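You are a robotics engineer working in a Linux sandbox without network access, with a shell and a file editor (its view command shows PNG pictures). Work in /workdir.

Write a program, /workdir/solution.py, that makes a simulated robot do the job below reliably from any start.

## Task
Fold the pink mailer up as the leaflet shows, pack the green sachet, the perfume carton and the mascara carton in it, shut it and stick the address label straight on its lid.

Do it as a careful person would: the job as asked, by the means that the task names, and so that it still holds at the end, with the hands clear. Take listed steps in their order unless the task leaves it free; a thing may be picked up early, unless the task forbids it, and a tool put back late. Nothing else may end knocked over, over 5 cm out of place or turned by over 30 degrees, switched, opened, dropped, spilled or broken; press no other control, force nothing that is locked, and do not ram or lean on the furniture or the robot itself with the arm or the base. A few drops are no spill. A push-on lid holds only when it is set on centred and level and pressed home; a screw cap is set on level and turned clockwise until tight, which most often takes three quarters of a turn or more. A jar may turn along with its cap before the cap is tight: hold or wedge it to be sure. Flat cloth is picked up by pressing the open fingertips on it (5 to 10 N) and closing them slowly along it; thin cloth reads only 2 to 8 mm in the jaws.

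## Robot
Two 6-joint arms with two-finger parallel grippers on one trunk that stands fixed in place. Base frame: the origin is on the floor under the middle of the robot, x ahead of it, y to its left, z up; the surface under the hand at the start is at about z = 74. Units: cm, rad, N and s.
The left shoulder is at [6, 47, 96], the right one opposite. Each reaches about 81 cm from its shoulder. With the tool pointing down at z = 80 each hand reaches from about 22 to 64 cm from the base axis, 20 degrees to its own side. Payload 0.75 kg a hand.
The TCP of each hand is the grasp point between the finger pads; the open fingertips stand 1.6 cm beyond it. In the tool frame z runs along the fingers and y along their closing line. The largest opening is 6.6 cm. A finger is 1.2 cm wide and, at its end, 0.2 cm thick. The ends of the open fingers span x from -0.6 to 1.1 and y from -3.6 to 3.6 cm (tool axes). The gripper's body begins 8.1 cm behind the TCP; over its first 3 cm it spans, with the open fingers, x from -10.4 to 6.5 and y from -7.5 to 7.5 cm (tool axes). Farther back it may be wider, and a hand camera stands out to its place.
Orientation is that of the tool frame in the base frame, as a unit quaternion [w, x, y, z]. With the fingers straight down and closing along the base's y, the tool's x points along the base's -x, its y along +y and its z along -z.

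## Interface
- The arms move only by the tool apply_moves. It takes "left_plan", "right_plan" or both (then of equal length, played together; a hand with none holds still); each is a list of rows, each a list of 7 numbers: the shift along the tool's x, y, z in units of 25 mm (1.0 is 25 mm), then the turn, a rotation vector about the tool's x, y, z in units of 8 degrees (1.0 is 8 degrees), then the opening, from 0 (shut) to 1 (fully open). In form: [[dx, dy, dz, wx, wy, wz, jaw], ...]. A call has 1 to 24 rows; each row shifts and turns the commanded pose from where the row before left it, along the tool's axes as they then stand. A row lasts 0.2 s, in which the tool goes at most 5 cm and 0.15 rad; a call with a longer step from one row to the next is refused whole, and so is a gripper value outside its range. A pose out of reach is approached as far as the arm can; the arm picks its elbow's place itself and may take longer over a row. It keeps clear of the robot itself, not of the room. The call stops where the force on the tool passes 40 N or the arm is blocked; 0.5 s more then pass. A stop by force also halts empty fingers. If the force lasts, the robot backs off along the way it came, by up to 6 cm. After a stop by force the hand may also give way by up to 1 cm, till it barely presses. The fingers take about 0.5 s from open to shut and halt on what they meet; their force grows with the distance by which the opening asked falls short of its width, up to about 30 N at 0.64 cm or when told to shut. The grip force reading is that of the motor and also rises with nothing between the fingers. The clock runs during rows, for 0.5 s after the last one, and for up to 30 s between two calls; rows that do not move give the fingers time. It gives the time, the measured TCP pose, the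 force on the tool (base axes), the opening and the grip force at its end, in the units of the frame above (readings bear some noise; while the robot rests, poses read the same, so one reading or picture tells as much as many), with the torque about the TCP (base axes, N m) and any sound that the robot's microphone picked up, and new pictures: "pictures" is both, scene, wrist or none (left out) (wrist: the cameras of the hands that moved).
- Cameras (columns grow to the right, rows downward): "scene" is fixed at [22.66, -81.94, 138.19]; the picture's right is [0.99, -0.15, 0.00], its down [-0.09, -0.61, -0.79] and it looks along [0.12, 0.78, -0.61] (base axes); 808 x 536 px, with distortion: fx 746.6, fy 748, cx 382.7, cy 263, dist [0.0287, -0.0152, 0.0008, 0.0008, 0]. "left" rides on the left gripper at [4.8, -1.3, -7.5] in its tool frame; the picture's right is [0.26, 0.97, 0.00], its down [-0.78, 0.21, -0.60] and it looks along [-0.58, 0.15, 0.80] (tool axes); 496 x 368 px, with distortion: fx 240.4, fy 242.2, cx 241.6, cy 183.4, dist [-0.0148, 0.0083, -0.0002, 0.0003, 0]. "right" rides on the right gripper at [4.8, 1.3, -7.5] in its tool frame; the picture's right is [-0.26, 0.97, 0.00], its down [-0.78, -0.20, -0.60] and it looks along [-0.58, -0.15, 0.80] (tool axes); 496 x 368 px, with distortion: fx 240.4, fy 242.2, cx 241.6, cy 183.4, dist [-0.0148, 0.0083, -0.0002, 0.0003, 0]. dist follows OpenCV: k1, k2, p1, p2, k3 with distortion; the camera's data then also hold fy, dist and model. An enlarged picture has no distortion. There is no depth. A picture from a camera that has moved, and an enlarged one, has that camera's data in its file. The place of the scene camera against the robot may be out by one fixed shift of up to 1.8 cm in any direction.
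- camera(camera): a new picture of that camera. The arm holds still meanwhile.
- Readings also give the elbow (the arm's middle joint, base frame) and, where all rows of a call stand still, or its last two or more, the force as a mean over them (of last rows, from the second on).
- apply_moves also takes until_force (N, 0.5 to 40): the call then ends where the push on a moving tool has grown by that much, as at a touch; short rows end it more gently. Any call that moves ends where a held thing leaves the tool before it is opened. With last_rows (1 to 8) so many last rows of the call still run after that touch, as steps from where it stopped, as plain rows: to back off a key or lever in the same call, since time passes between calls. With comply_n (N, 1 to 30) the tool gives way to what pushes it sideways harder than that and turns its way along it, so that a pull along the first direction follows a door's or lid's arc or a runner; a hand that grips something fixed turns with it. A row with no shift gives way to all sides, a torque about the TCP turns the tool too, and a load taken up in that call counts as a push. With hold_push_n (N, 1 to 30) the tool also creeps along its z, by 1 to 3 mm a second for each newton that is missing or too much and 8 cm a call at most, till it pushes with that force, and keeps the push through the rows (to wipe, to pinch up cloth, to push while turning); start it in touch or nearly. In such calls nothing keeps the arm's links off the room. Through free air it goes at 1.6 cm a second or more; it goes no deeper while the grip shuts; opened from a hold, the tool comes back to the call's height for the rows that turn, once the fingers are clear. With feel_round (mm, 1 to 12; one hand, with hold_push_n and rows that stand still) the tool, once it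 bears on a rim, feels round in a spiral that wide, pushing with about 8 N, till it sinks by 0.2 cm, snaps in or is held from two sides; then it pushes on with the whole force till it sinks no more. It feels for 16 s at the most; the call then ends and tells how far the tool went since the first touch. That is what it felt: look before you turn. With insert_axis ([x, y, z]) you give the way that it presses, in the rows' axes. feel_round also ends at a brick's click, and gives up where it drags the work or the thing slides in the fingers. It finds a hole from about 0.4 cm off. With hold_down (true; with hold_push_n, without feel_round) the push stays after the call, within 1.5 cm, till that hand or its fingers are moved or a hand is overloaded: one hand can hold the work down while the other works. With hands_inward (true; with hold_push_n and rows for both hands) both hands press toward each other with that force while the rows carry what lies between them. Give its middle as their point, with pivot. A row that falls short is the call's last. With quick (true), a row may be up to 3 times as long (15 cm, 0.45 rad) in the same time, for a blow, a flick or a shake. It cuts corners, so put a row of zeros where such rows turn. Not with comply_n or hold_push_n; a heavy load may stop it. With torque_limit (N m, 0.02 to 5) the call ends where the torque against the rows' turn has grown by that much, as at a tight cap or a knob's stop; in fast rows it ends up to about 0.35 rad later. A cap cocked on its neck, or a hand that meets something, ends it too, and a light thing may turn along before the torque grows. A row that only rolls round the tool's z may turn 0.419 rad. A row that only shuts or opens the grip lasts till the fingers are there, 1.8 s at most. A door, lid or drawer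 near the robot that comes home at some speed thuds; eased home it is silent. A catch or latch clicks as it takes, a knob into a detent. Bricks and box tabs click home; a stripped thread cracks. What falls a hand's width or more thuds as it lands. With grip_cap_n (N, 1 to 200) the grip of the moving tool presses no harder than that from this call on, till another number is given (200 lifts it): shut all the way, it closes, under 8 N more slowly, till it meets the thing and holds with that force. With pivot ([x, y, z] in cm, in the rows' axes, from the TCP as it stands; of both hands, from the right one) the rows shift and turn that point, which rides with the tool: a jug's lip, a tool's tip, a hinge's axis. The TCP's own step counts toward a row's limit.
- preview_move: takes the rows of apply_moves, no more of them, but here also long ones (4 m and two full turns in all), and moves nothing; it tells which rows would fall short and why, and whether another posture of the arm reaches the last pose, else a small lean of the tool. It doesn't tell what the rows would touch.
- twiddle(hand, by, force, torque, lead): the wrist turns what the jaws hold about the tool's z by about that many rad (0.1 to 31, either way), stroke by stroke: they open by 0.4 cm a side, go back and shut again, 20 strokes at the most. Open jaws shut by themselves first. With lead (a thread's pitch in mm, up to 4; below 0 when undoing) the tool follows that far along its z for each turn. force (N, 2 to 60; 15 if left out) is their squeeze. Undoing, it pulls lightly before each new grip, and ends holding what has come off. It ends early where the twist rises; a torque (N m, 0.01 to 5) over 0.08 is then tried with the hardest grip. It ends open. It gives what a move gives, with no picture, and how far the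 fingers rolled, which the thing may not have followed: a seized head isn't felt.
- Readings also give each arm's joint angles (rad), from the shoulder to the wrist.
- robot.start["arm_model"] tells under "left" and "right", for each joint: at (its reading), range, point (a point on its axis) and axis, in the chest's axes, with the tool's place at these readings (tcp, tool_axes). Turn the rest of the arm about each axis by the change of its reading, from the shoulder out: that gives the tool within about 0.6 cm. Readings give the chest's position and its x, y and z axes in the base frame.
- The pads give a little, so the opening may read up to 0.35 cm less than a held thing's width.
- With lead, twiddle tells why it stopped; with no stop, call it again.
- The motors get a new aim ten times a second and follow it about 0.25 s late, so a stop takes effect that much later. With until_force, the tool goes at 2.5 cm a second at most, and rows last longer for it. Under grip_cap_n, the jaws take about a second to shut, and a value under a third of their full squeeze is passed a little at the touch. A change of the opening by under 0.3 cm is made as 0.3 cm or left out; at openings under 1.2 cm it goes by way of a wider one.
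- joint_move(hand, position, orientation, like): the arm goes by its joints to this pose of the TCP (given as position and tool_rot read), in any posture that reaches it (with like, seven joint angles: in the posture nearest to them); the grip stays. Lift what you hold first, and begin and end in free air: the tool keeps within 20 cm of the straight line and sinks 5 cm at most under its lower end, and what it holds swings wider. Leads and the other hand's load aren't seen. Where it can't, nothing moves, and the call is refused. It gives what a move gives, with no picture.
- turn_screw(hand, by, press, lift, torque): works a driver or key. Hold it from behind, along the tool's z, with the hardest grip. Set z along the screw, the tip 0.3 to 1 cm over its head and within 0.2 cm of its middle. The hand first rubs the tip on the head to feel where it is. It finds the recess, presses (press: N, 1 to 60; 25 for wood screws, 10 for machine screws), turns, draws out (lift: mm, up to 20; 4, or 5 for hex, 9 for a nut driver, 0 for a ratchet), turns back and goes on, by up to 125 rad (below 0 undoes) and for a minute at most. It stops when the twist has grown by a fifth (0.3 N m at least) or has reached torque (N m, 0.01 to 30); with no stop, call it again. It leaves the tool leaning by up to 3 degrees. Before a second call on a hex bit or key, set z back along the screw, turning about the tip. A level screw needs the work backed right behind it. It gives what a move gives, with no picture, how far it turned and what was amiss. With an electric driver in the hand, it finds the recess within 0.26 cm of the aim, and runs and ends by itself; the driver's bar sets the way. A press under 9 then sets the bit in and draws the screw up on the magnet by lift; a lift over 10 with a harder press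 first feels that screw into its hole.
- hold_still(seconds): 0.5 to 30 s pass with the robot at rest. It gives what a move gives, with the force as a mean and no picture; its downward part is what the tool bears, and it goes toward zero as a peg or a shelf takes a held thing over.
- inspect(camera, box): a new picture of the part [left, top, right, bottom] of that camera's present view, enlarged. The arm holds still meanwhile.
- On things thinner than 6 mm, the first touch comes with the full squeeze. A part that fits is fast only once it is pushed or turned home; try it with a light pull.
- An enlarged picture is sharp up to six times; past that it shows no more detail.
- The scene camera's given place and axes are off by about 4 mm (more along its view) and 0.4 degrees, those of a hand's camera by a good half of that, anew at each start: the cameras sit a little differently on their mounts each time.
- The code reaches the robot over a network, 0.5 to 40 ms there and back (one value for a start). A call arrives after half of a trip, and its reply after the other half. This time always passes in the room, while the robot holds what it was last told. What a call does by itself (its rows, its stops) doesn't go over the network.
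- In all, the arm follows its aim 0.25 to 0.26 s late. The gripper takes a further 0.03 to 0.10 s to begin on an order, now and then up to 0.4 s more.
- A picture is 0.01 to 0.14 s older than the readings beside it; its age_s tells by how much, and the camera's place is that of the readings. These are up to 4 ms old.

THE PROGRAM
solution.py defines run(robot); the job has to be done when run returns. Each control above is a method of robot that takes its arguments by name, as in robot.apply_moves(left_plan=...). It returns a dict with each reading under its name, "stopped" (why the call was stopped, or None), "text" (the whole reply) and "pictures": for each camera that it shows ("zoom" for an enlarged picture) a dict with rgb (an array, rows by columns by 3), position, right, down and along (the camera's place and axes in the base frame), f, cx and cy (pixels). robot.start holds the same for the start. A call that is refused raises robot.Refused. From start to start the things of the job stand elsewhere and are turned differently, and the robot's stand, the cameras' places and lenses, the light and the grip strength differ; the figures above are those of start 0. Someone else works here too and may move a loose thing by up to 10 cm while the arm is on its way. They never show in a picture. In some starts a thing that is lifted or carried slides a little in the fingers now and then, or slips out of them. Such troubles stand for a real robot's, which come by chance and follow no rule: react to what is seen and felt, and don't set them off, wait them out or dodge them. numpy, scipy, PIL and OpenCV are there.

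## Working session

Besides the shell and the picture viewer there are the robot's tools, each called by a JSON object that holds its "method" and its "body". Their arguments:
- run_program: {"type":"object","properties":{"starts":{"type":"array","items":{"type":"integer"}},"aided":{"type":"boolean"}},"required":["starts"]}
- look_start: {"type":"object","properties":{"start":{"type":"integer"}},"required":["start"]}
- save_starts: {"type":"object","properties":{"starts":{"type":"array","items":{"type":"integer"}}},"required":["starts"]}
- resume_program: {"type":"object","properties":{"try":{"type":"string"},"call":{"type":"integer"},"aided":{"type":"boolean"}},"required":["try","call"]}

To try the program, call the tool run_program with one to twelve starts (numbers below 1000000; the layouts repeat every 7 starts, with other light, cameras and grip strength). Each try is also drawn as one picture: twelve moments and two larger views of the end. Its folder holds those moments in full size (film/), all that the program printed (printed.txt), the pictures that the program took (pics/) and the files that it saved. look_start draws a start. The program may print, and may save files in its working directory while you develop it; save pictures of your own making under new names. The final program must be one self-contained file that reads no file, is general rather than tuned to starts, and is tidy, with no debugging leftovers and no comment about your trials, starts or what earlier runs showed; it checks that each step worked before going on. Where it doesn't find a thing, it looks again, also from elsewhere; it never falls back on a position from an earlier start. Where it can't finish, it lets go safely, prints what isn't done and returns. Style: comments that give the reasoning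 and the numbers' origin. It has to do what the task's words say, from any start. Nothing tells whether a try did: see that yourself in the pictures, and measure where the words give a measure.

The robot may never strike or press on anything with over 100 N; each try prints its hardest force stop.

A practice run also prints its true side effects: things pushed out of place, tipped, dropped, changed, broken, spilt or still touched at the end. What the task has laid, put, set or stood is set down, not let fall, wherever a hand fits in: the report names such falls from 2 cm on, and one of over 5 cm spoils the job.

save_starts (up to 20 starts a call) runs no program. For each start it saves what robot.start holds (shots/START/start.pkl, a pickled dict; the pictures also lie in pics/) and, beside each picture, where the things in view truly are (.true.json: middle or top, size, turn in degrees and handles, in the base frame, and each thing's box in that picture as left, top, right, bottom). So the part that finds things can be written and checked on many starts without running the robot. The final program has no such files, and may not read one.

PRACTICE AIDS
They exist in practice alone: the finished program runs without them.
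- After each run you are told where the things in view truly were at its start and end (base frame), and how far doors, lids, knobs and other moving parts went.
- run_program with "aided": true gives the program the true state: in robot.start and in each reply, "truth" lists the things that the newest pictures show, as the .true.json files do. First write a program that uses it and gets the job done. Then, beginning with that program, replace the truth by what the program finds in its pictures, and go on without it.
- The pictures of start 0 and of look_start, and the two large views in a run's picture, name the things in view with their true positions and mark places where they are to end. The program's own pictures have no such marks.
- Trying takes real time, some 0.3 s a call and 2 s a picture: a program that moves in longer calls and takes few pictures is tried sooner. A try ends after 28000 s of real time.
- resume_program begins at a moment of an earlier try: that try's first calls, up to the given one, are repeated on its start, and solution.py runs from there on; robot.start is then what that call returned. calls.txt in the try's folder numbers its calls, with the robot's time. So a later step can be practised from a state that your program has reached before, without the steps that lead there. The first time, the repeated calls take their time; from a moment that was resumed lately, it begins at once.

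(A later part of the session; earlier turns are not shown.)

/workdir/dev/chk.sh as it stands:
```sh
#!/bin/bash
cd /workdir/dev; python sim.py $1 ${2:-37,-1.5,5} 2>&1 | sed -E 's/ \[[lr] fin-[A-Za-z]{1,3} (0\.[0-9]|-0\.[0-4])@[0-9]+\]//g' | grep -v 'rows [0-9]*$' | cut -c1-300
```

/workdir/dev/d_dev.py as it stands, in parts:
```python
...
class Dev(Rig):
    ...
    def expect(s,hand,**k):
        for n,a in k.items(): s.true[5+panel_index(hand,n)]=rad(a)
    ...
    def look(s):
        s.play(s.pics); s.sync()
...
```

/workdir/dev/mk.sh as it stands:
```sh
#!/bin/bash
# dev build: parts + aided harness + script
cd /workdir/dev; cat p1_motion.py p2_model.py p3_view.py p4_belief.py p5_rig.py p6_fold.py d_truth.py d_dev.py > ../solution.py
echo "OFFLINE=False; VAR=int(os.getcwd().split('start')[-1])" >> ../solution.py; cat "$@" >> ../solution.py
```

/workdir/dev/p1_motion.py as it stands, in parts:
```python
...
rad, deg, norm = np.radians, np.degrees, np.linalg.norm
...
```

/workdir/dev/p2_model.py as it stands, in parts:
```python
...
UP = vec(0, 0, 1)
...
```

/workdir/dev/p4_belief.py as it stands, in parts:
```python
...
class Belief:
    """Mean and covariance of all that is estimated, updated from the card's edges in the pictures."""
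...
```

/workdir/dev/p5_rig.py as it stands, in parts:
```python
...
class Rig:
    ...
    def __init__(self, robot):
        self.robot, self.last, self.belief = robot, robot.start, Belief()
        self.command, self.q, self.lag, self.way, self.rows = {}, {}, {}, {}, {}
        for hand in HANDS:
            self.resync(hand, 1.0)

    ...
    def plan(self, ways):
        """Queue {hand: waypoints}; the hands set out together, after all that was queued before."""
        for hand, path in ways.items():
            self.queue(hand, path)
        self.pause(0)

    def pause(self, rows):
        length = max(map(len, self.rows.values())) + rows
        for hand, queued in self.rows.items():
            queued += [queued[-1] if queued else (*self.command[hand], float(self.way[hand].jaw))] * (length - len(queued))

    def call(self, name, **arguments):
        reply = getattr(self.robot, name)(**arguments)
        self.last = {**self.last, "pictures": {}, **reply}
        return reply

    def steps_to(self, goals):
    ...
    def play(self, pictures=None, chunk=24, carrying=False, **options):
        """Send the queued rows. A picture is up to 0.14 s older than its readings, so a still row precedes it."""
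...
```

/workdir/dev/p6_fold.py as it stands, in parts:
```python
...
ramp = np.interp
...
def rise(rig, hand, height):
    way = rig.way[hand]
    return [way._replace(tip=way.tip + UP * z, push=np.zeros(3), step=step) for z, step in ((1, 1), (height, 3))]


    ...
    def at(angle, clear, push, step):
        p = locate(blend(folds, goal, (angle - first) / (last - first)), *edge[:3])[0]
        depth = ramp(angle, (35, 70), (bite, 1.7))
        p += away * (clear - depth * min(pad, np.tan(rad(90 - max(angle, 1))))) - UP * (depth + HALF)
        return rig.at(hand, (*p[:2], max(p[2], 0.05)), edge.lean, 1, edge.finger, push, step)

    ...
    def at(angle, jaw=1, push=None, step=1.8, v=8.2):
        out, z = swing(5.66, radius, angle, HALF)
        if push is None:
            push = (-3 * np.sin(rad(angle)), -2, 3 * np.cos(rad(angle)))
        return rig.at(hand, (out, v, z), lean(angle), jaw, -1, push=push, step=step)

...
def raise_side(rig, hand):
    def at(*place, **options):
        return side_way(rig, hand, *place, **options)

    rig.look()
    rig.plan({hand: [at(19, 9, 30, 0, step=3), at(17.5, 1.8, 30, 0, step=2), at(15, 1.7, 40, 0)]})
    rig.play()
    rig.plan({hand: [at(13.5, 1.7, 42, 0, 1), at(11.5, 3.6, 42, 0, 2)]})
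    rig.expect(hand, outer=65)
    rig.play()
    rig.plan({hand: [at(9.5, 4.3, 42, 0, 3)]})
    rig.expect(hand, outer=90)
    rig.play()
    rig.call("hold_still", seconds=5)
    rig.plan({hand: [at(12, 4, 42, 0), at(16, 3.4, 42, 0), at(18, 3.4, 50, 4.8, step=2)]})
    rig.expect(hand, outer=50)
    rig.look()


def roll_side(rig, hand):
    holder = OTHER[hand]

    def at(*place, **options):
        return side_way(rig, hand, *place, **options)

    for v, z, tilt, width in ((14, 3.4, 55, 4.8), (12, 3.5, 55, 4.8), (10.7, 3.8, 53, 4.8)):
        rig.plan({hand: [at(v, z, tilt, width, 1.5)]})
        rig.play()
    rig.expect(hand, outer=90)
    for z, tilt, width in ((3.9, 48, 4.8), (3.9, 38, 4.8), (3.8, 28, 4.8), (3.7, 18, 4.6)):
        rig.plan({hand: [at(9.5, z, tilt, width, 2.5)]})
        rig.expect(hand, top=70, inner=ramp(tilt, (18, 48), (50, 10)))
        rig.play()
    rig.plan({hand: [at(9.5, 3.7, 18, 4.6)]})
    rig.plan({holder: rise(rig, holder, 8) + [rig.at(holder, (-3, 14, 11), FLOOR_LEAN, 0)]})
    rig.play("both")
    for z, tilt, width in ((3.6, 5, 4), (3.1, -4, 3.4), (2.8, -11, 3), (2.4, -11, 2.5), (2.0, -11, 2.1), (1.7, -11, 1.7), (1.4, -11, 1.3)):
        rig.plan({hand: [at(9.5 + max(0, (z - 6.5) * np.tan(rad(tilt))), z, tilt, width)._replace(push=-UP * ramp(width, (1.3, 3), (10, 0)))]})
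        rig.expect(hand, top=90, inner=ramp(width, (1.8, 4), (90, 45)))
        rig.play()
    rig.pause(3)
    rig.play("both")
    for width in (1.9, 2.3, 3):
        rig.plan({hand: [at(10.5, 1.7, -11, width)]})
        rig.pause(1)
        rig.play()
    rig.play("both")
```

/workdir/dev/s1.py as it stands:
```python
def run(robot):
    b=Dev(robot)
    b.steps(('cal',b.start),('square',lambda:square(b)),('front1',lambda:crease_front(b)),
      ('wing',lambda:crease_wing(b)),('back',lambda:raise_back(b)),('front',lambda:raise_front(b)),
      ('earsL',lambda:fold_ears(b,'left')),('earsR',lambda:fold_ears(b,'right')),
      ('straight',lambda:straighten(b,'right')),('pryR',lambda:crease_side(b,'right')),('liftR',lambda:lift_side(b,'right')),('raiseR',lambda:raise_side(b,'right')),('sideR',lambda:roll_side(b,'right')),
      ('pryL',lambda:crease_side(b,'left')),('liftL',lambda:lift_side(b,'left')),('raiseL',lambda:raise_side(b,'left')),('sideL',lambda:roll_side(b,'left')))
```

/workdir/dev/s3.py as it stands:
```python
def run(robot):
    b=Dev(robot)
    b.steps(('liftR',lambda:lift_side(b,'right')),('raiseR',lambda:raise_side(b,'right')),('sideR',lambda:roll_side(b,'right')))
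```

{"method": "resume_program", "body": {"try": "050_start1", "call": 134, "aided": true}}

```text
start 1: the program ran to its end; ended at 308 s after 9 calls; force stops 0; side effects: none; picture: runs/051_start1/film.png
truly, at the start (base frame, cm): pink mailer middle [35.0, -4.4, 74.1], turned -60.0 degrees; green sachet middle [48.2, -32.6, 78.4], turned -91.0 degrees; pink mailer inside top [35.4, -4.2, 74.3], turned -60.0 degrees; perfume carton middle [40.7, -32.4, 77.2], turned -89.0 degrees; mascara carton middle [33.2, -32.3, 77.2], turned -83.0 degrees; address label middle [39.2, 38.8, 81.5], turned -110.0 degrees; sample block middle [40.2, -32.4, 75.2], turned -91.0 degrees; pink mailer left outer wall middle [28.8, 6.4, 74.1], turned to -0.0 degrees (shut 90.0, open 0.0); pink mailer right inner wall middle [44.7, -21.3, 74.1], turned to 0.0 degrees (shut 90.0, open 0.0); pink mailer left back ear middle [36.9, 9.9, 74.1], turned to 0.0 degrees (shut 90.0, open 0.0); pink mailer right wall top middle [43.0, -18.3, 74.1], turned to 0.0 degrees (shut 90.0, open 0.0); pink mailer back wall middle [42.7, 0.0, 74.1], turned to -0.0 degrees (shut 90.0, open 0.0); pink mailer right front ear middle [33.2, -18.7, 74.1], turned to -0.0 degrees (shut 90.0, open 0.0); pink mailer left wall top middle [27.1, 9.5, 74.1], turned to 0.0 degrees (shut 90.0, open 0.0); pink mailer right outer wall middle [41.3, -15.3, 74.1], turned to -0.0 degrees (shut 90.0, open 0.0); pink mailer left front ear middle [21.8, 1.3, 74.1], turned to -0.0 degrees (shut 90.0, open 0.0)
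truly, at the end (base frame, cm): pink mailer middle [38.8, -0.5, 74.1], turned -89.0 degrees; green sachet middle [48.2, -32.6, 78.4], turned -91.0 degrees; pink mailer inside top [39.2, -0.5, 74.3], turned -89.0 degrees; perfume carton middle [40.7, -32.4, 77.2], turned -89.0 degrees; mascara carton middle [33.2, -32.3, 77.2], turned -83.0 degrees; address label middle [39.2, 38.8, 81.5], turned -110.0 degrees; pink mailer right wall top middle [38.9, -9.5, 80.5], turned to 85.4 degrees (shut 90.0, open 0.0); pink mailer right lid wing middle [45.0, -10.9, 86.0], turned to 1.3 degrees (shut 90.0, open 0.0); pink mailer right inner wall middle [38.9, -9.1, 77.4], turned to 93.9 degrees (shut 90.0, open 0.0); pink mailer left lid wing middle [44.6, 10.1, 86.0], turned to 2.8 degrees (shut 90.0, open 0.0); pink mailer right outer wall middle [38.9, -9.8, 77.3], turned to 89.6 degrees (shut 90.0, open 0.0); pink mailer right front ear middle [35.7, -9.5, 77.3], turned to 89.5 degrees (shut 90.0, open 0.0); pink mailer lid middle [44.9, -0.4, 85.9], turned to 0.3 degrees (shut 90.0, open 0.0); pink mailer right back ear middle [42.2, -9.4, 77.3], turned to 89.5 degrees (shut 90.0, open 0.0); pink mailer left front ear middle [35.4, 8.5, 77.3], turned to 89.0 degrees (shut 90.0, open 0.0); pink mailer tuck flap middle [45.1, -0.4, 94.2], turned to 0.1 degrees (shut 90.0, open 0.0)
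truly, parts that move: pink mailer left outer wall turns from 90 (shut) to 0 (open) degrees: -0 at the start, -0 to 0.3 on the way, 0.3 at the end; pink mailer right inner wall turns from 90 (shut) to 0 (open) degrees: 0 at the start, 0 to 109.6 on the way, 93.9 at the end; pink mailer left back ear turns from 90 (shut) to 0 (open) degrees: 0 at the start, 0 to 91.2 on the way, 90.6 at the end; pink mailer right wall top turns from 90 (shut) to 0 (open) degrees: 0 at the start, 0 to 85.4 on the way, 85.4 at the end; pink mailer back wall turns from 90 (shut) to 0 (open) degrees: -0 at the start, -0 to 83.2 on the way, 83.2 at the end; pink mailer right front ear turns from 90 (shut) to 0 (open) degrees: -0 at the start, -0 to 93.9 on the way, 89.5 at the end; pink mailer left wall top turns from 90 (shut) to 0 (open) degrees: 0 at the start, 0 to 0 on the way, 0 at the end; pink mailer right outer wall turns from 90 (shut) to 0 (open) degrees: -0 at the start, -0 to 90.5 on the way, 89.6 at the end
resume 0.07 sideR
135 294.6 r -1.2 8.9 9.1 F 4 -7 -3 w5.0/0; F=85 B?83 Lfe=89 Lbe?91 Lw=3 Ro=90 Rt=73 Ri=106 Rfe=90 Rbe=90 | 38.9 -0.1 2.2
136 295.8 r -1.2 9.0 9.0 F 4 -6 -3 w0.0/19;  | 38.9 -0.1 2.2
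137 296.7 r -1.1 9.2 7.3 F 1 -1 2 w0.0/19;  | 38.9 -0.1 2.2
138 297.8 r -1.2 9.2 6.9 F -3 2 10 w0.0/19; Rt=76 Ri=103 | 39.0 -0.1 2.0
  !! ['heard: click, click']
139 298.9 r -1.2 9.1 6.9 F -0 0 18 w0.0/19; Rt=80 Ri=100 | 39.0 -0.1 2.0
140 300.1 r -1.2 9.3 6.8 F -1 -0 25 w0.0/19; F=88 | 38.8 -0.1 2.8
141 301.4 r -1.1 8.7 12.1 F -0 1 -3 w1.0/0; F?88 B?83 Lfe=89 Lbe?91 Lw=3 Ro=90 Rt=85 Ri=94 Rfe=90 Rbe=90 | 38.3 -0.6 3.5
143 307.6 F?88 B?83 Lfe=89 Lbe?91 Lw=3 Ro=90 Rt=85 Ri=94 Rfe=90 Rbe=90 | 38.3 -0.6 3.5
== mark x call 143 t 307.6
```

```bash
cd /workdir/dev; python - <<'E'
s=open('p6_fold.py').read()
i=s.index('    for z, tilt, width in ((3.6, 5, 4)')
s=s[:i]+'''    clicks = rig.clicks

    def nip(z, tilt, width, down=0.0):
        return at(9.5 + max(0, (z - 6.5) * np.tan(rad(tilt))), z, tilt, width, step=0.5)._replace(push=-UP * down)

    for z, tilt, width in ((3.7, 5, 4), (3.7, -6, 3.4), (3.7, -15, 2.8), (3.6, -15, 2.2)):
        rig.plan({hand: [nip(z, tilt, width)]})
        rig.expect(hand, top=80, inner=ramp(width, (1.8, 4), (90, 45)))
        rig.play()
    rig.plan({hand: [nip(3.5, -15, 1.8, 3)._replace(jaw=0)]})
    rig.pause(5)
    rig.play(grip_cap_n=9)
    for z, down in ((3, 10), (2.5, 15), (2, 18)):
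        rig.plan({hand: [nip(z, -15, 2, down)._replace(jaw=0)]})
        rig.play()
    rig.plan({hand: [nip(2.2, -15, 2.6, 5)]})
    rig.pause(2)
    rig.play(grip_cap_n=200)
    rig.plan({hand: [at(11.3, 2.6, -8, 5), at(11.3, 9, 0, 5, step=2)]})
    rig.look()
    rig.plan({hand: [at(8.7, 9, 0, 0)]})
    rig.pause(2)
    rig.plan({hand: [at(8.7, 7.2, 0, 0)] + [at(8.7, 6.7, 0, 0)._replace(push=-force * UP) for force in (6, 12, 16)]})
    rig.pause(2)
    rig.play()
    rig.plan({hand: rise(rig, hand, 5)})
    rig.look()
'''
open('p6_fold.py','w').write(s)
s=open('p5_rig.py').read()
s=s.replace("""        self.last = {**self.last, "pictures": {}, **reply}
""","""        self.last = {**self.last, "pictures": {}, **reply}
        self.clicks += sum(line.count("click") for line in reply["text"].splitlines() if line.startswith("heard"))
""").replace("self.robot, self.last, self.belief = robot, robot.start, Belief()","self.robot, self.last, self.belief, self.clicks = robot, robot.start, Belief(), 0")
open('p5_rig.py','w').write(s)
E
./chk.sh s1.py | sed -n '/== raiseR/,/== sideR/p'; ./mk.sh s3.py
```

```text
== raiseR t 185
roll_side:392 rows 2 [r fin-Ro -0.5@1] [r fin-Rt -0.5@1] [r fin-Ri -0.5@1]
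roll_side:409 rows 2 [r brkt-Flap 0.2@0]
roll_side:412 rows 6 [r fin-Ro -0.5@0] [r fin-Rt -0.6@0] [r fin-Ri -0.5@0] [r fin-Rfe -0.5@0]
roll_side:415 rows 2 [r fin-Ro -0.8@1] [r fin-Rt -0.8@1] [r fin-Ri -0.6@1] [r fin-Rfe -0.5@1]
roll_side:415 rows 2 [r fin-Ro -0.8@0] [r fin-Rt -0.7@0] [r fin-Ri -0.6@0] [r fin-Rfe -0.6@0]
roll_side:415 rows 2 [r fin-Ro -0.7@1] [r fin-Rt -0.7@1] [r fin-Ri -0.7@1] [r fin-Rfe -0.6@0]
roll_side:418 rows 4 [r fin-Ri -0.6@0]
== sideR t 209
```

{"method": "resume_program", "body": {"try": "048_start1", "call": 113, "aided": true}}

```text
start 1: the program ran to its end; ended at 293 s after 20 calls; force stops 0; side effects: none; picture: runs/052_start1/film.png
truly, at the start (base frame, cm): pink mailer middle [35.0, -4.4, 74.1], turned -60.0 degrees; green sachet middle [48.2, -32.6, 78.4], turned -91.0 degrees; pink mailer inside top [35.4, -4.2, 74.3], turned -60.0 degrees; perfume carton middle [40.7, -32.4, 77.2], turned -89.0 degrees; mascara carton middle [33.2, -32.3, 77.2], turned -83.0 degrees; address label middle [39.2, 38.8, 81.5], turned -110.0 degrees; sample block middle [40.2, -32.4, 75.2], turned -91.0 degrees; pink mailer left outer wall middle [28.8, 6.4, 74.1], turned to -0.0 degrees (shut 90.0, open 0.0); pink mailer right inner wall middle [44.7, -21.3, 74.1], turned to 0.0 degrees (shut 90.0, open 0.0); pink mailer left back ear middle [36.9, 9.9, 74.1], turned to 0.0 degrees (shut 90.0, open 0.0); pink mailer right wall top middle [43.0, -18.3, 74.1], turned to 0.0 degrees (shut 90.0, open 0.0); pink mailer back wall middle [42.7, 0.0, 74.1], turned to -0.0 degrees (shut 90.0, open 0.0); pink mailer right front ear middle [33.2, -18.7, 74.1], turned to -0.0 degrees (shut 90.0, open 0.0); pink mailer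 left wall top middle [27.1, 9.5, 74.1], turned to 0.0 degrees (shut 90.0, open 0.0); pink mailer right outer wall middle [41.3, -15.3, 74.1], turned to -0.0 degrees (shut 90.0, open 0.0); pink mailer left front ear middle [21.8, 1.3, 74.1], turned to -0.0 degrees (shut 90.0, open 0.0)
truly, at the end (base frame, cm): pink mailer middle [38.4, 0.5, 74.1], turned -88.0 degrees; green sachet middle [48.2, -32.6, 78.4], turned -91.0 degrees; pink mailer inside top [38.8, 0.5, 74.3], turned -88.0 degrees; perfume carton middle [40.7, -32.4, 77.2], turned -89.0 degrees; mascara carton middle [33.2, -32.3, 77.2], turned -83.0 degrees; address label middle [39.2, 38.8, 81.5], turned -110.0 degrees; pink mailer right wall top middle [38.7, -8.5, 80.5], turned to 82.1 degrees (shut 90.0, open 0.0); pink mailer right lid wing middle [44.9, -9.8, 86.0], turned to 1.4 degrees (shut 90.0, open 0.0); pink mailer left lid wing middle [44.1, 11.2, 86.0], turned to 2.8 degrees (shut 90.0, open 0.0); pink mailer right inner wall middle [38.7, -8.2, 77.4], turned to 97.2 degrees (shut 90.0, open 0.0); pink mailer right outer wall middle [38.7, -8.9, 77.3], turned to 89.6 degrees (shut 90.0, open 0.0); pink mailer right front ear middle [35.5, -8.7, 77.3], turned to 89.5 degrees (shut 90.0, open 0.0); pink mailer right back ear middle [42.0, -8.4, 77.3], turned to 89.5 degrees (shut 90.0, open 0.0); pink mailer left front ear middle [34.8, 9.4, 77.3], turned to 89.1 degrees (shut 90.0, open 0.0); pink mailer lid middle [44.6, 0.7, 85.9], turned to 0.3 degrees (shut 90.0, open 0.0); pink mailer left back ear middle [41.4, 9.5, 77.3], turned to 90.7 degrees (shut 90.0, open 0.0)
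truly, parts that move: pink mailer left outer wall turns from 90 (shut) to 0 (open) degrees: -0 at the start, -0 to 0.2 on the way, 0.2 at the end; pink mailer right inner wall turns from 90 (shut) to 0 (open) degrees: 0 at the start, 0 to 107.7 on the way, 97.2 at the end; pink mailer left back ear turns from 90 (shut) to 0 (open) degrees: 0 at the start, 0 to 91.2 on the way, 90.7 at the end; pink mailer right wall top turns from 90 (shut) to 0 (open) degrees: 0 at the start, 0 to 82.1 on the way, 82.1 at the end; pink mailer back wall turns from 90 (shut) to 0 (open) degrees: -0 at the start, -0 to 83.3 on the way, 83.3 at the end; pink mailer right front ear turns from 90 (shut) to 0 (open) degrees: -0 at the start, -0 to 93.3 on the way, 89.5 at the end; pink mailer left wall top turns from 90 (shut) to 0 (open) degrees: 0 at the start, 0 to 0 on the way, 0 at the end; pink mailer right outer wall turns from 90 (shut) to 0 (open) degrees: -0 at the start, -0 to 90.5 on the way, 89.6 at the end
resume 0.04 raiseR
114 267.4 r -1.0 12.4 5.7 F -3 3 3 w4.8/0; F=86 B=81 Lfe=90 Lbe=91 Lw?3 Ro=56 Rt=54 Ri=28 Rfe=91 Rbe=92 | 38.8 0.5 0.9
115 268.5 r -0.8 10.4 5.7 F -4 3 3 w4.8/0; Ro=66 Rt=58 Ri=33 | 38.8 0.5 0.9
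116 269.4 r -0.9 9.3 5.8 F -0 3 -4 w4.9/0; Ro=72 Rt=56 Ri=34 | 38.8 0.5 0.9
117 270.4 r -0.9 7.9 5.9 F -1 3 -4 w4.9/0; Ro=90 Rt=55 | 38.8 0.5 1.0
118 271.3 r -0.9 7.7 5.5 F -1 3 -0 w4.9/1;  | 38.8 0.5 1.0
119 273.1 r -0.8 7.4 5.3 F -2 7 2 w4.6/2; Rt=63 Ri=38 Rfe=93 | 38.9 0.5 0.9
120 274.2 r -0.7 7.3 4.7 F -3 7 3 w4.6/0; Rt=67 Ri=46 | 38.9 0.5 0.9
121 276.7 l -3.3 13.8 11.2 F 5 -4 -2 w0.0/18; r -0.8 7.4 4.6 F -4 5 3 w4.6/0; F=86 B=81 Lfe=90 Lbe?91 Lw=3 Ro=87 Rt=71 Ri=47 Rfe=91 Rbe=91 | 38.9 0.7 0.9
122 277.7 r -0.9 7.6 4.1 F -4 5 3 w3.8/0; Rt=73 Ri=63 Rbe=89 | 38.9 0.8 0.7
123 278.6 r -0.8 8.1 3.7 F -4 6 3 w3.4/0; Ro=88 Rt=76 Ri=71 | 38.9 0.5 1.2
124 279.5 r -0.7 8.8 3.5 F -3 7 4 w2.7/1; Ri=87 | 38.9 0.5 1.5
125 280.7 r -0.7 8.9 3.6 F 4 -8 1 w2.1/4; Ri=95 Rfe=89 | 38.8 0.6 2.4
126 282.9 r -0.8 9.5 3.6 F -0 1 2 w1.9/7; B=82 Ro=90 Rt=72 Ri=99 Rbe=92 | 38.6 0.0 2.5
127 283.8 r -0.8 9.4 3.2 F 1 -0 18 w2.1/10; Rfe=93 | 38.6 0.0 2.5
128 285.2 r -1.0 9.8 1.6 F 3 -5 12 w2.1/7; Rt=68 Ri=108 Rfe=92 | 38.5 -0.0 2.1
129 286.1 r -1.3 10.2 0.9 F 3 -2 16 w1.9/8; Rt=75 Ri=105 Rfe=90 Rbe=90 | 38.3 -0.2 2.4
130 287.4 r -1.1 9.8 1.1 F -2 3 2 w2.6/0; Ri=104 | 38.5 0.1 1.9
131 289.1 r -0.9 9.0 8.7 F 5 -6 -3 w5.0/0; F=86 B?83 Lfe=89 Lbe?91 Lw=3 Ro=90 Rt=75 Ri=104 Rfe=90 Rbe=90 | 38.6 0.6 1.9
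  !! ['heard: click, click']
132 291.7 r -1.0 9.0 6.8 F 1 -2 25 w0.0/19; Rt=81 Ri=98 | 38.6 0.6 2.0
133 293.2 r -1.0 8.9 11.6 F 1 -1 -3 w0.0/19; F?86 B?83 Lfe=89 Lbe=91 Lw=3 Ro=90 Rt=82 Ri=97 Rfe=90 Rbe=90 | 38.2 0.4 3.2
== mark sideR call 133 t 293.2
```

```bash
cd /workdir/dev; python - <<'E'
s=open('p6_fold.py').read()
s=s.replace("""    rig.plan({hand: rise(rig, hand, 5)})
    rig.look()
""","""    rig.plan({hand: rise(rig, hand, 5)})
    rig.expect(hand, outer=90, top=85, inner=95)
    rig.look()
""")
open('p6_fold.py','w').write(s)
E
./chk.sh s1.py | sed -n '/== sideR/,/== sideL/p'; ./mk.sh s1.py
```

```text
== sideR t 209
== pryL t 229
lift_side:343 rows 5 [l fin-Li -0.7@4]
lift_side:347 rows 3 [l fin-Li -0.6@0]
lift_side:347 rows 3 [l q5 0.7@2]
lift_side:347 rows 4 [l rail-F 0.6@3] [l brkt-Lw -0.4@2] [l fin-Li -0.8@2]
lift_side:351 rows 6 [l rail-Li -1.5@0] [l brkt-Li 0.5@0] [l brkt-Lw 0.2@0] [l motor-Li -0.0@0] [l fin-Li -0.9@4]
lift_side:357 rows 8 [l fin-Li -0.6@0]
== liftL t 248
raise_side:381 rows 10 [l rail-feeder 0.4@9] [l fin-Li -0.7@0]
== raiseL t 256
roll_side:392 rows 2 [l fin-Lo -0.5@1] [l fin-Lt -0.5@1] [l fin-Li -0.5@1]
roll_side:409 rows 2 [l brkt-Flap 0.1@0]
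roll_side:412 rows 6 [l fin-Lo -0.5@0] [l fin-Lt -0.6@0] [l fin-Li -0.5@2] [l fin-Lfe -0.5@2]
roll_side:415 rows 2 [l fin-Lo -0.8@1] [l fin-Lt -0.8@1] [l fin-Li -0.6@1] [l fin-Lfe -0.5@1]
roll_side:415 rows 2 [l fin-Lo -0.8@0] [l fin-Lt -0.7@0] [l fin-Li -0.6@0] [l fin-Lfe -0.6@0]
roll_side:415 rows 2 [l fin-Lo -0.7@1] [l fin-Lt -0.7@1] [l fin-Li -0.7@1] [l fin-Lfe -0.6@0]
roll_side:418 rows 4 [l fin-Li -0.6@0]
== sideL t 280
```

```bash
cd /workdir/dev; sed -i 's/at(16, 3.4, 42, 0), at(18, 3.4, 50, 4.8, step=2)/at(15.5, 3.4, 42, 0), at(17.2, 3.4, 48, 4.8, step=2)/' p6_fold.py; ./mk.sh s1.py
```

```text
(no output)
```

{"method": "resume_program", "body": {"try": "052_start1", "call": 133, "aided": true}}

```text
start 1: the program ran to its end; ended at 414 s after 62 calls; force stops 0; side effects: swap box left side is still touched; swap box left inner is still touched; picture: runs/053_start1/film.png
truly, at the start (base frame, cm): pink mailer middle [35.0, -4.4, 74.1], turned -60.0 degrees; green sachet middle [48.2, -32.6, 78.4], turned -91.0 degrees; pink mailer inside top [35.4, -4.2, 74.3], turned -60.0 degrees; perfume carton middle [40.7, -32.4, 77.2], turned -89.0 degrees; mascara carton middle [33.2, -32.3, 77.2], turned -83.0 degrees; address label middle [39.2, 38.8, 81.5], turned -110.0 degrees; sample block middle [40.2, -32.4, 75.2], turned -91.0 degrees; pink mailer left outer wall middle [28.8, 6.4, 74.1], turned to -0.0 degrees (shut 90.0, open 0.0); pink mailer right inner wall middle [44.7, -21.3, 74.1], turned to 0.0 degrees (shut 90.0, open 0.0); pink mailer left back ear middle [36.9, 9.9, 74.1], turned to 0.0 degrees (shut 90.0, open 0.0); pink mailer right wall top middle [43.0, -18.3, 74.1], turned to 0.0 degrees (shut 90.0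, open 0.0); pink mailer back wall middle [42.7, 0.0, 74.1], turned to -0.0 degrees (shut 90.0, open 0.0); pink mailer right front ear middle [33.2, -18.7, 74.1], turned to -0.0 degrees (shut 90.0, open 0.0); pink mailer left wall top middle [27.1, 9.5, 74.1], turned to 0.0 degrees (shut 90.0, open 0.0); pink mailer right outer wall middle [41.3, -15.3, 74.1], turned to -0.0 degrees (shut 90.0, open 0.0); pink mailer left front ear middle [21.8, 1.3, 74.1], turned to -0.0 degrees (shut 90.0, open 0.0)
truly, at the end (base frame, cm): pink mailer middle [37.5, 2.6, 83.9], turned -92.0 degrees; green sachet middle [48.2, -32.6, 78.4], turned -91.0 degrees; perfume carton middle [40.7, -32.4, 77.2], turned -89.0 degrees; mascara carton middle [33.2, -32.3, 77.2], turned -83.0 degrees; address label middle [39.2, 38.8, 81.5], turned -110.0 degrees; pink mailer left outer wall middle [38.0, 11.9, 87.2], turned to 89.8 degrees (shut 90.0, open 0.0); pink mailer left inner wall middle [38.0, 11.2, 87.4], turned to 103.2 degrees (shut 90.0, open 0.0); pink mailer left front ear middle [34.8, 11.6, 87.4], turned to 89.5 degrees (shut 90.0, open 0.0); pink mailer left wall top middle [38.3, 11.5, 90.4], turned to 77.1 degrees (shut 90.0, open 0.0); pink mailer left back ear middle [41.3, 11.4, 86.9], turned to 89.5 degrees (shut 90.0, open 0.0); pink mailer right outer wall middle [37.4, -6.8, 87.0], turned to 89.6 degrees (shut 90.0, open 0.0); pink mailer right wall top middle [37.7, -6.5, 90.2], turned to 82.1 degrees (shut 90.0, open 0.0); pink mailer front wall middle [32.0, 2.7, 87.5], turned to 87.7 degrees (shut 90.0, open 0.0); pink mailer left lid wing middle [44.8, 12.7, 95.4], turned to 1.7 degrees (shut 90.0, open 0.0); pink mailer back wall middle [43.5, 2.3, 86.7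], turned to 87.7 degrees (shut 90.0, open 0.0); pink mailer right lid wing middle [44.1, -8.3, 95.2], turned to 1.2 degrees (shut 90.0, open 0.0)
truly, parts that move: pink mailer left outer wall turns from 90 (shut) to 0 (open) degrees: -0 at the start, -0.1 to 90.4 on the way, 89.8 at the end; pink mailer right inner wall turns from 90 (shut) to 0 (open) degrees: 0 at the start, 0 to 107.7 on the way, 97.1 at the end; pink mailer left back ear turns from 90 (shut) to 0 (open) degrees: 0 at the start, 0 to 91.2 on the way, 89.5 at the end; pink mailer right wall top turns from 90 (shut) to 0 (open) degrees: 0 at the start, 0 to 82.1 on the way, 82.1 at the end; pink mailer back wall turns from 90 (shut) to 0 (open) degrees: -0 at the start, -0 to 88.2 on the way, 87.7 at the end; pink mailer right front ear turns from 90 (shut) to 0 (open) degrees: -0 at the start, -0 to 93.3 on the way, 89.5 at the end; pink mailer left wall top turns from 90 (shut) to 0 (open) degrees: 0 at the start, -3.1 to 93.2 on the way, 77.1 at the end; pink mailer right outer wall turns from 90 (shut) to 0 (open) degrees: -0 at the start, -0 to 90.5 on the way, 89.6 at the end
6
165 359.8 l -3.5 15.5 0.9 F -2 6 3 w0.3/19; Lo=5 Lt=93 Li=11 | 38.4 1.2 0.9
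167 365.0 l -3.5 12.3 5.9 F -2 6 -4 w0.2/19; Lo=62 Lt=38 Li=8 | 38.4 1.2 1.0
169 370.1 l -3.7 13.6 13.0 F -1 1 -3 w5.2/0; Lo?35 Lt=47 Li=22 Lw=2 | 38.4 1.3 1.1
== mark liftL call 169 t 370.1
170 370.8 F=88 B=88 Lid=-2 Lo?35 Lt=47 Li=22 Lfe=89 Lbe?91 Lw=2 Ro=90 Rt=82 Ri=97 Rfe?90 Rbe?90 | 38.4 1.3 1.1
171 374.3 l -1.0 14.6 2.0 F -4 3 4 w0.0/18; Lo=30 | 38.4 1.2 1.2
172 375.9 l -1.0 11.2 4.0 F -0 1 -5 w0.0/18; Lo=68 Li=23 | 38.4 1.2 1.1
173 377.0 l -1.0 9.5 4.6 F -3 7 0 w0.0/17; Lo=90 Lfe=90 | 38.4 1.2 1.2
175 384.8 l -1.3 15.3 5.5 F 4 -3 -4 w4.8/0; F=88 B=88 Lid?-2 Lo=50 Lt=47 Li=24 Lfe=90 Lbe=91 Lw?2 Ro=90 Rt=82 Ri=97 Rfe?90 Rbe?90 | 38.4 1.2 1.0
== mark raiseL call 175 t 384.8
176 386.1 l -1.1 12.3 5.8 F -3 3 3 w4.8/0; Lo=58 Lt=49 Li=28 | 38.4 1.2 1.0
177 387.2 l -1.2 10.1 6.0 F -3 3 3 w4.8/0; Lo=66 Lt=55 Li=33 | 38.4 1.2 1.1
178 388.1 l -1.2 9.0 6.0 F -1 2 -6 w4.9/0; Lo=76 Lt=53 Li=34 | 38.4 1.2 1.1
179 389.1 l -1.0 7.8 6.1 F -2 6 -3 w4.9/1; Lo=90 | 38.4 1.2 0.9
180 390.0 l -0.9 7.5 5.8 F -2 6 -2 w4.9/1;  | 38.4 1.2 0.9
181 391.3 l -1.0 7.3 5.4 F -3 7 0 w4.9/1; Lt=59 Li=37 | 38.4 1.2 0.9
182 392.9 l -0.8 7.2 4.9 F -3 8 2 w4.6/2; Lt=67 Li=43 | 38.4 1.2 1.0
183 395.4 l -0.8 7.2 4.8 F -1 3 3 w4.6/0; r -3.1 14.2 10.9 F 4 -5 -1 w0.0/19; F=88 B=88 Lid?-2 Lo=87 Lt=69 Li=45 Lfe=90 Lbe=91 Lw=2 Ro?90 Rt=82 Ri?97 Rfe?90 Rbe?90 | 38.4 0.8 1.1
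184 396.4 l -1.0 7.0 4.5 F -3 4 4 w3.9/1; Lo=85 Lt=65 Li=66 Lbe=89 | 38.4 0.4 1.3
185 397.8 l -1.0 7.8 3.8 F -4 5 2 w3.4/1; Lo=88 Lt=78 | 38.3 1.0 0.8
186 399.2 l -0.9 8.6 3.7 F -4 7 3 w2.6/1; Lo=89 Lt=92 Li=69 | 38.3 1.2 0.3
187 400.5 l -0.8 8.7 3.8 F 3 -6 2 w2.3/5; Lo=90 Lt=85 Li=79 Lbe=90 | 38.3 1.2 0.0
188 402.2 l -1.0 8.8 3.8 F 3 -7 1 w2.2/9; Li=81 | 38.2 1.4 0.2
189 403.2 l -0.9 8.8 3.6 F 0 -1 19 w2.3/9; Lt=84 | 38.2 1.4 0.0
190 404.7 l -0.9 8.8 3.1 F 0 -3 20 w2.5/10;  | 38.2 1.4 0.0
191 406.1 l -1.1 8.9 2.2 F 1 -3 21 w2.7/10; Lt=81 Li=85 | 38.2 1.4 0.0
192 407.9 l -1.4 9.5 1.3 F -1 2 2 w2.5/3; Lt=70 Li=103 | 38.0 1.7 -0.6
193 409.7 l -1.1 8.6 8.9 F 4 -6 -4 w5.1/2; F=88 B=88 Lid?-2 Lo=85 Lt=61 Li=75 Lfe=89 Lbe=89 Lw=2 Ro=90 Rt=82 Ri=97 Rfe?90 Rbe?90 | 37.7 2.8 -2.0 z80.9 t8
194 412.4 l -2.2 9.8 4.8 F 0 -0 2 w0.9/24; Lo=90 Lt=77 Li=103 | 36.6 3.8 -1.0 z76.6 t7
195 413.9 l -1.3 8.7 11.8 F -1 -0 -4 w0.9/24; F=88 B=88 Lid?-2 Lo=90 Lt=77 Li=103 Lfe=90 Lbe=90 Lw=2 Ro=90 Rt=82 Ri?97 Rfe?90 Rbe?90 | 37.5 2.6 -2.0 z83.9 t4
== mark sideL call 195 t 413.9
```

```bash
cd /workdir; head -42 runs/053_start1/printed.txt | sed -E 's/Lfe.[0-9]+ Lbe.[0-9]+ Lw.[0-9]+ //; s/Ro.*Rbe.[0-9]+//' | cut -c1-170
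```

```text
resume 0.07 sideR
134 299.1 l -6.0 13.7 12.5 F -1 2 0 w5.3/0; r -6.0 14.2 12.1 F 4 -6 -2 w0.0/19; F?86 B?83  | 38.4 0.5 1.9
135 302.2 l -0.1 20.1 5.7 F 2 -1 2 w6.6/0; r -1.2 2.9 2.9 F 0 -1 2 w0.0/20; F=88 B=87  | 38.4 0.5 2.0
136 303.8 r -1.2 3.1 0.3 F -8 10 21 w0.0/19;  | 38.5 0.6 2.0
  touch right 0.32 -> 0.32
137 305.9 l -0.9 16.5 2.8 F -1 1 -4 w6.6/0; r -1.2 2.7 0.2 F -2 11 19 w0.0/19;  | 38.6 1.1 1.8
138 308.0 l -1.0 16.1 5.1 F -1 1 -5 w6.6/0; r -1.2 2.5 0.3 F -2 10 19 w0.0/19;  | 38.6 1.3 1.9
139 310.1 l -0.7 13.1 6.9 F -5 4 1 w6.6/0; r -1.2 2.5 0.3 F -2 5 19 w0.0/18;  | 38.6 1.3 1.9
140 311.6 l -0.9 11.0 7.5 F -5 6 1 w6.6/0; r -1.2 2.4 0.4 F -2 5 20 w0.0/19;  | 38.6 1.3 1.9
141 314.4 l -0.2 18.8 8.6 F -0 1 -3 w6.6/0; r -1.4 2.8 1.8 F 1 -2 -4 w0.0/19; F=88 B=88  | 38.5 1.0 2.1
142 315.3 l -0.1 20.0 5.8 F 1 -1 2 w6.6/0; r -0.9 2.8 2.7 F -0 1 -5 w0.0/18; F=88 B=88  | 38.5 1.0 2.1
143 316.9 r -0.8 2.7 0.3 F 0 1 15 w0.0/19;  | 38.5 1.0 2.1
  touch right 0.33 -> 0.33
144 319.2 l -0.8 16.5 3.1 F -0 1 -4 w6.6/0; r -0.9 2.3 0.3 F -0 9 17 w0.0/19;  | 38.4 1.5 1.7
145 321.3 l -0.9 16.0 5.1 F 0 1 -4 w6.6/0; r -1.0 2.2 0.3 F -2 9 16 w0.0/20;  | 38.4 1.5 1.9
146 323.4 l -0.8 13.2 7.0 F -4 4 2 w6.6/0; r -0.9 2.2 0.3 F -1 4 16 w0.0/18;  | 38.4 1.5 1.8
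147 325.0 l -0.6 10.9 7.6 F -4 5 1 w6.6/0; r -1.0 2.2 0.2 F 1 2 16 w0.0/19;  | 38.4 1.5 1.8
148 327.7 l -0.2 18.8 8.5 F -1 -1 -3 w6.6/0; r -1.2 2.4 2.0 F 3 -4 -4 w0.0/19; F=88 B=88  | 38.3 1.3 1.8
149 328.6 l -0.1 20.2 5.4 F 1 -1 2 w6.6/0; r -1.0 2.8 2.6 F 2 -2 -4 w0.0/19; F=88 B=88  | 38.3 1.3 1.8
150 330.3 r -0.9 2.7 0.3 F -4 7 17 w0.0/19;  | 38.3 1.3 1.9
  touch right 0.27 -> 0.28
151 332.4 l -0.2 19.3 1.7 F -2 19 -5 w6.6/1; r -0.8 2.8 0.3 F -4 17 22 w0.0/19; Lo=3 | 38.3 1.3 1.6
152 334.6 l -0.0 18.3 4.7 F -4 15 3 w6.6/0; r -0.7 2.7 0.3 F 1 11 22 w0.0/18; Lo=-0 Lt=13 Li=21 | 38.4 1.2 1.4
153 336.7 l -0.1 12.9 7.5 F -3 4 8 w6.5/0; r -0.8 2.7 0.3 F -0 6 22 w0.0/19; Li=88 | 38.4 1.3 1.3
154 338.2 l -0.7 10.9 7.4 F -5 4 1 w6.6/0; r -0.7 2.6 0.4 F -3 8 19 w0.0/19; Li=44 | 38.4 1.3 1.3
155 340.9 l -0.1 18.7 8.4 F 0 -1 -4 w6.6/0; r -0.8 2.5 2.1 F 5 -5 -4 w0.0/19; F=88 B=88 Li=44  | 38.3 1.2 1.4
156 341.8 l -0.1 18.4 9.7 F -0 0 -4 w6.6/0; r -1.1 2.9 2.5 F 5 -7 -4 w0.0/19; F=88 B=88 Li=44  | 38.3 1.2 1.4
== mark pryL call 156 t 341.8
157 343.6 l -0.2 20.1 8.4 F 4 -3 -0 w6.6/0; r -1.2 2.9 0.3 F -4 5 19 w0.0/18;  | 38.3 1.2 1.4
  touch right 0.27 -> 0.28
158 346.5 l -0.0 17.5 4.2 F -6 7 1 w0.2/24; r -1.1 3.0 0.3 F -4 6 24 w0.0/19; Lo=4 Lt=5 Li=63 | 38.3 1.2 1.4
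159 348.6 l -0.0 14.5 9.5 F 8 -7 -8 w0.2/24; Lo=57 Lt=-2 Li=16 | 38.3 1.2 1.3
160 351.9 l -3.8 13.5 4.5 F 1 -1 1 w5.3/0; Lo=25 Lt=0 Li=29 | 38.3 1.2 1.7
161 354.1 F=88 B=88 Lo=43 Lt=-3 Li=8  | 38.3 1.2 1.5
162 355.4 l -3.8 13.8 4.3 F -3 2 0 w0.3/20; Lt=8 | 38.3 1.2 1.5
163 357.0 l -3.8 14.7 3.2 F -7 8 7 w0.3/20; Lo=30 Lt=33 Li=10 | 38.3 1.2 1.5
164 358.3 l -3.7 15.4 1.5 F -4 6 4 w0.3/21; Lo=12 Lt=65 Li=8 | 38.3 1.2 1.6
165 359.8 l -3.5 15.5 0.9 F -2 6 3 w0.3/19; Lo=5 Lt=93 Li=11 | 38.4 1.2 0.9
167 365.0 l -3.5 12.3 5.9 F -2 6 -4 w0.2/19; Lo=62 Lt=38 Li=8 | 38.4 1.2 1.0
169 370.1 l -3.7 13.6 13.0 F -1 1 -3 w5.2/0; Lo?35 Lt=47 Li=22 Lw=2 | 38.4 1.3 1.1
== mark liftL call 169 t 370.1
170 370.8 F=88 B=88 Lid=-2 Lo?35 Lt=47 Li=22  | 38.4 1.3 1.1
```

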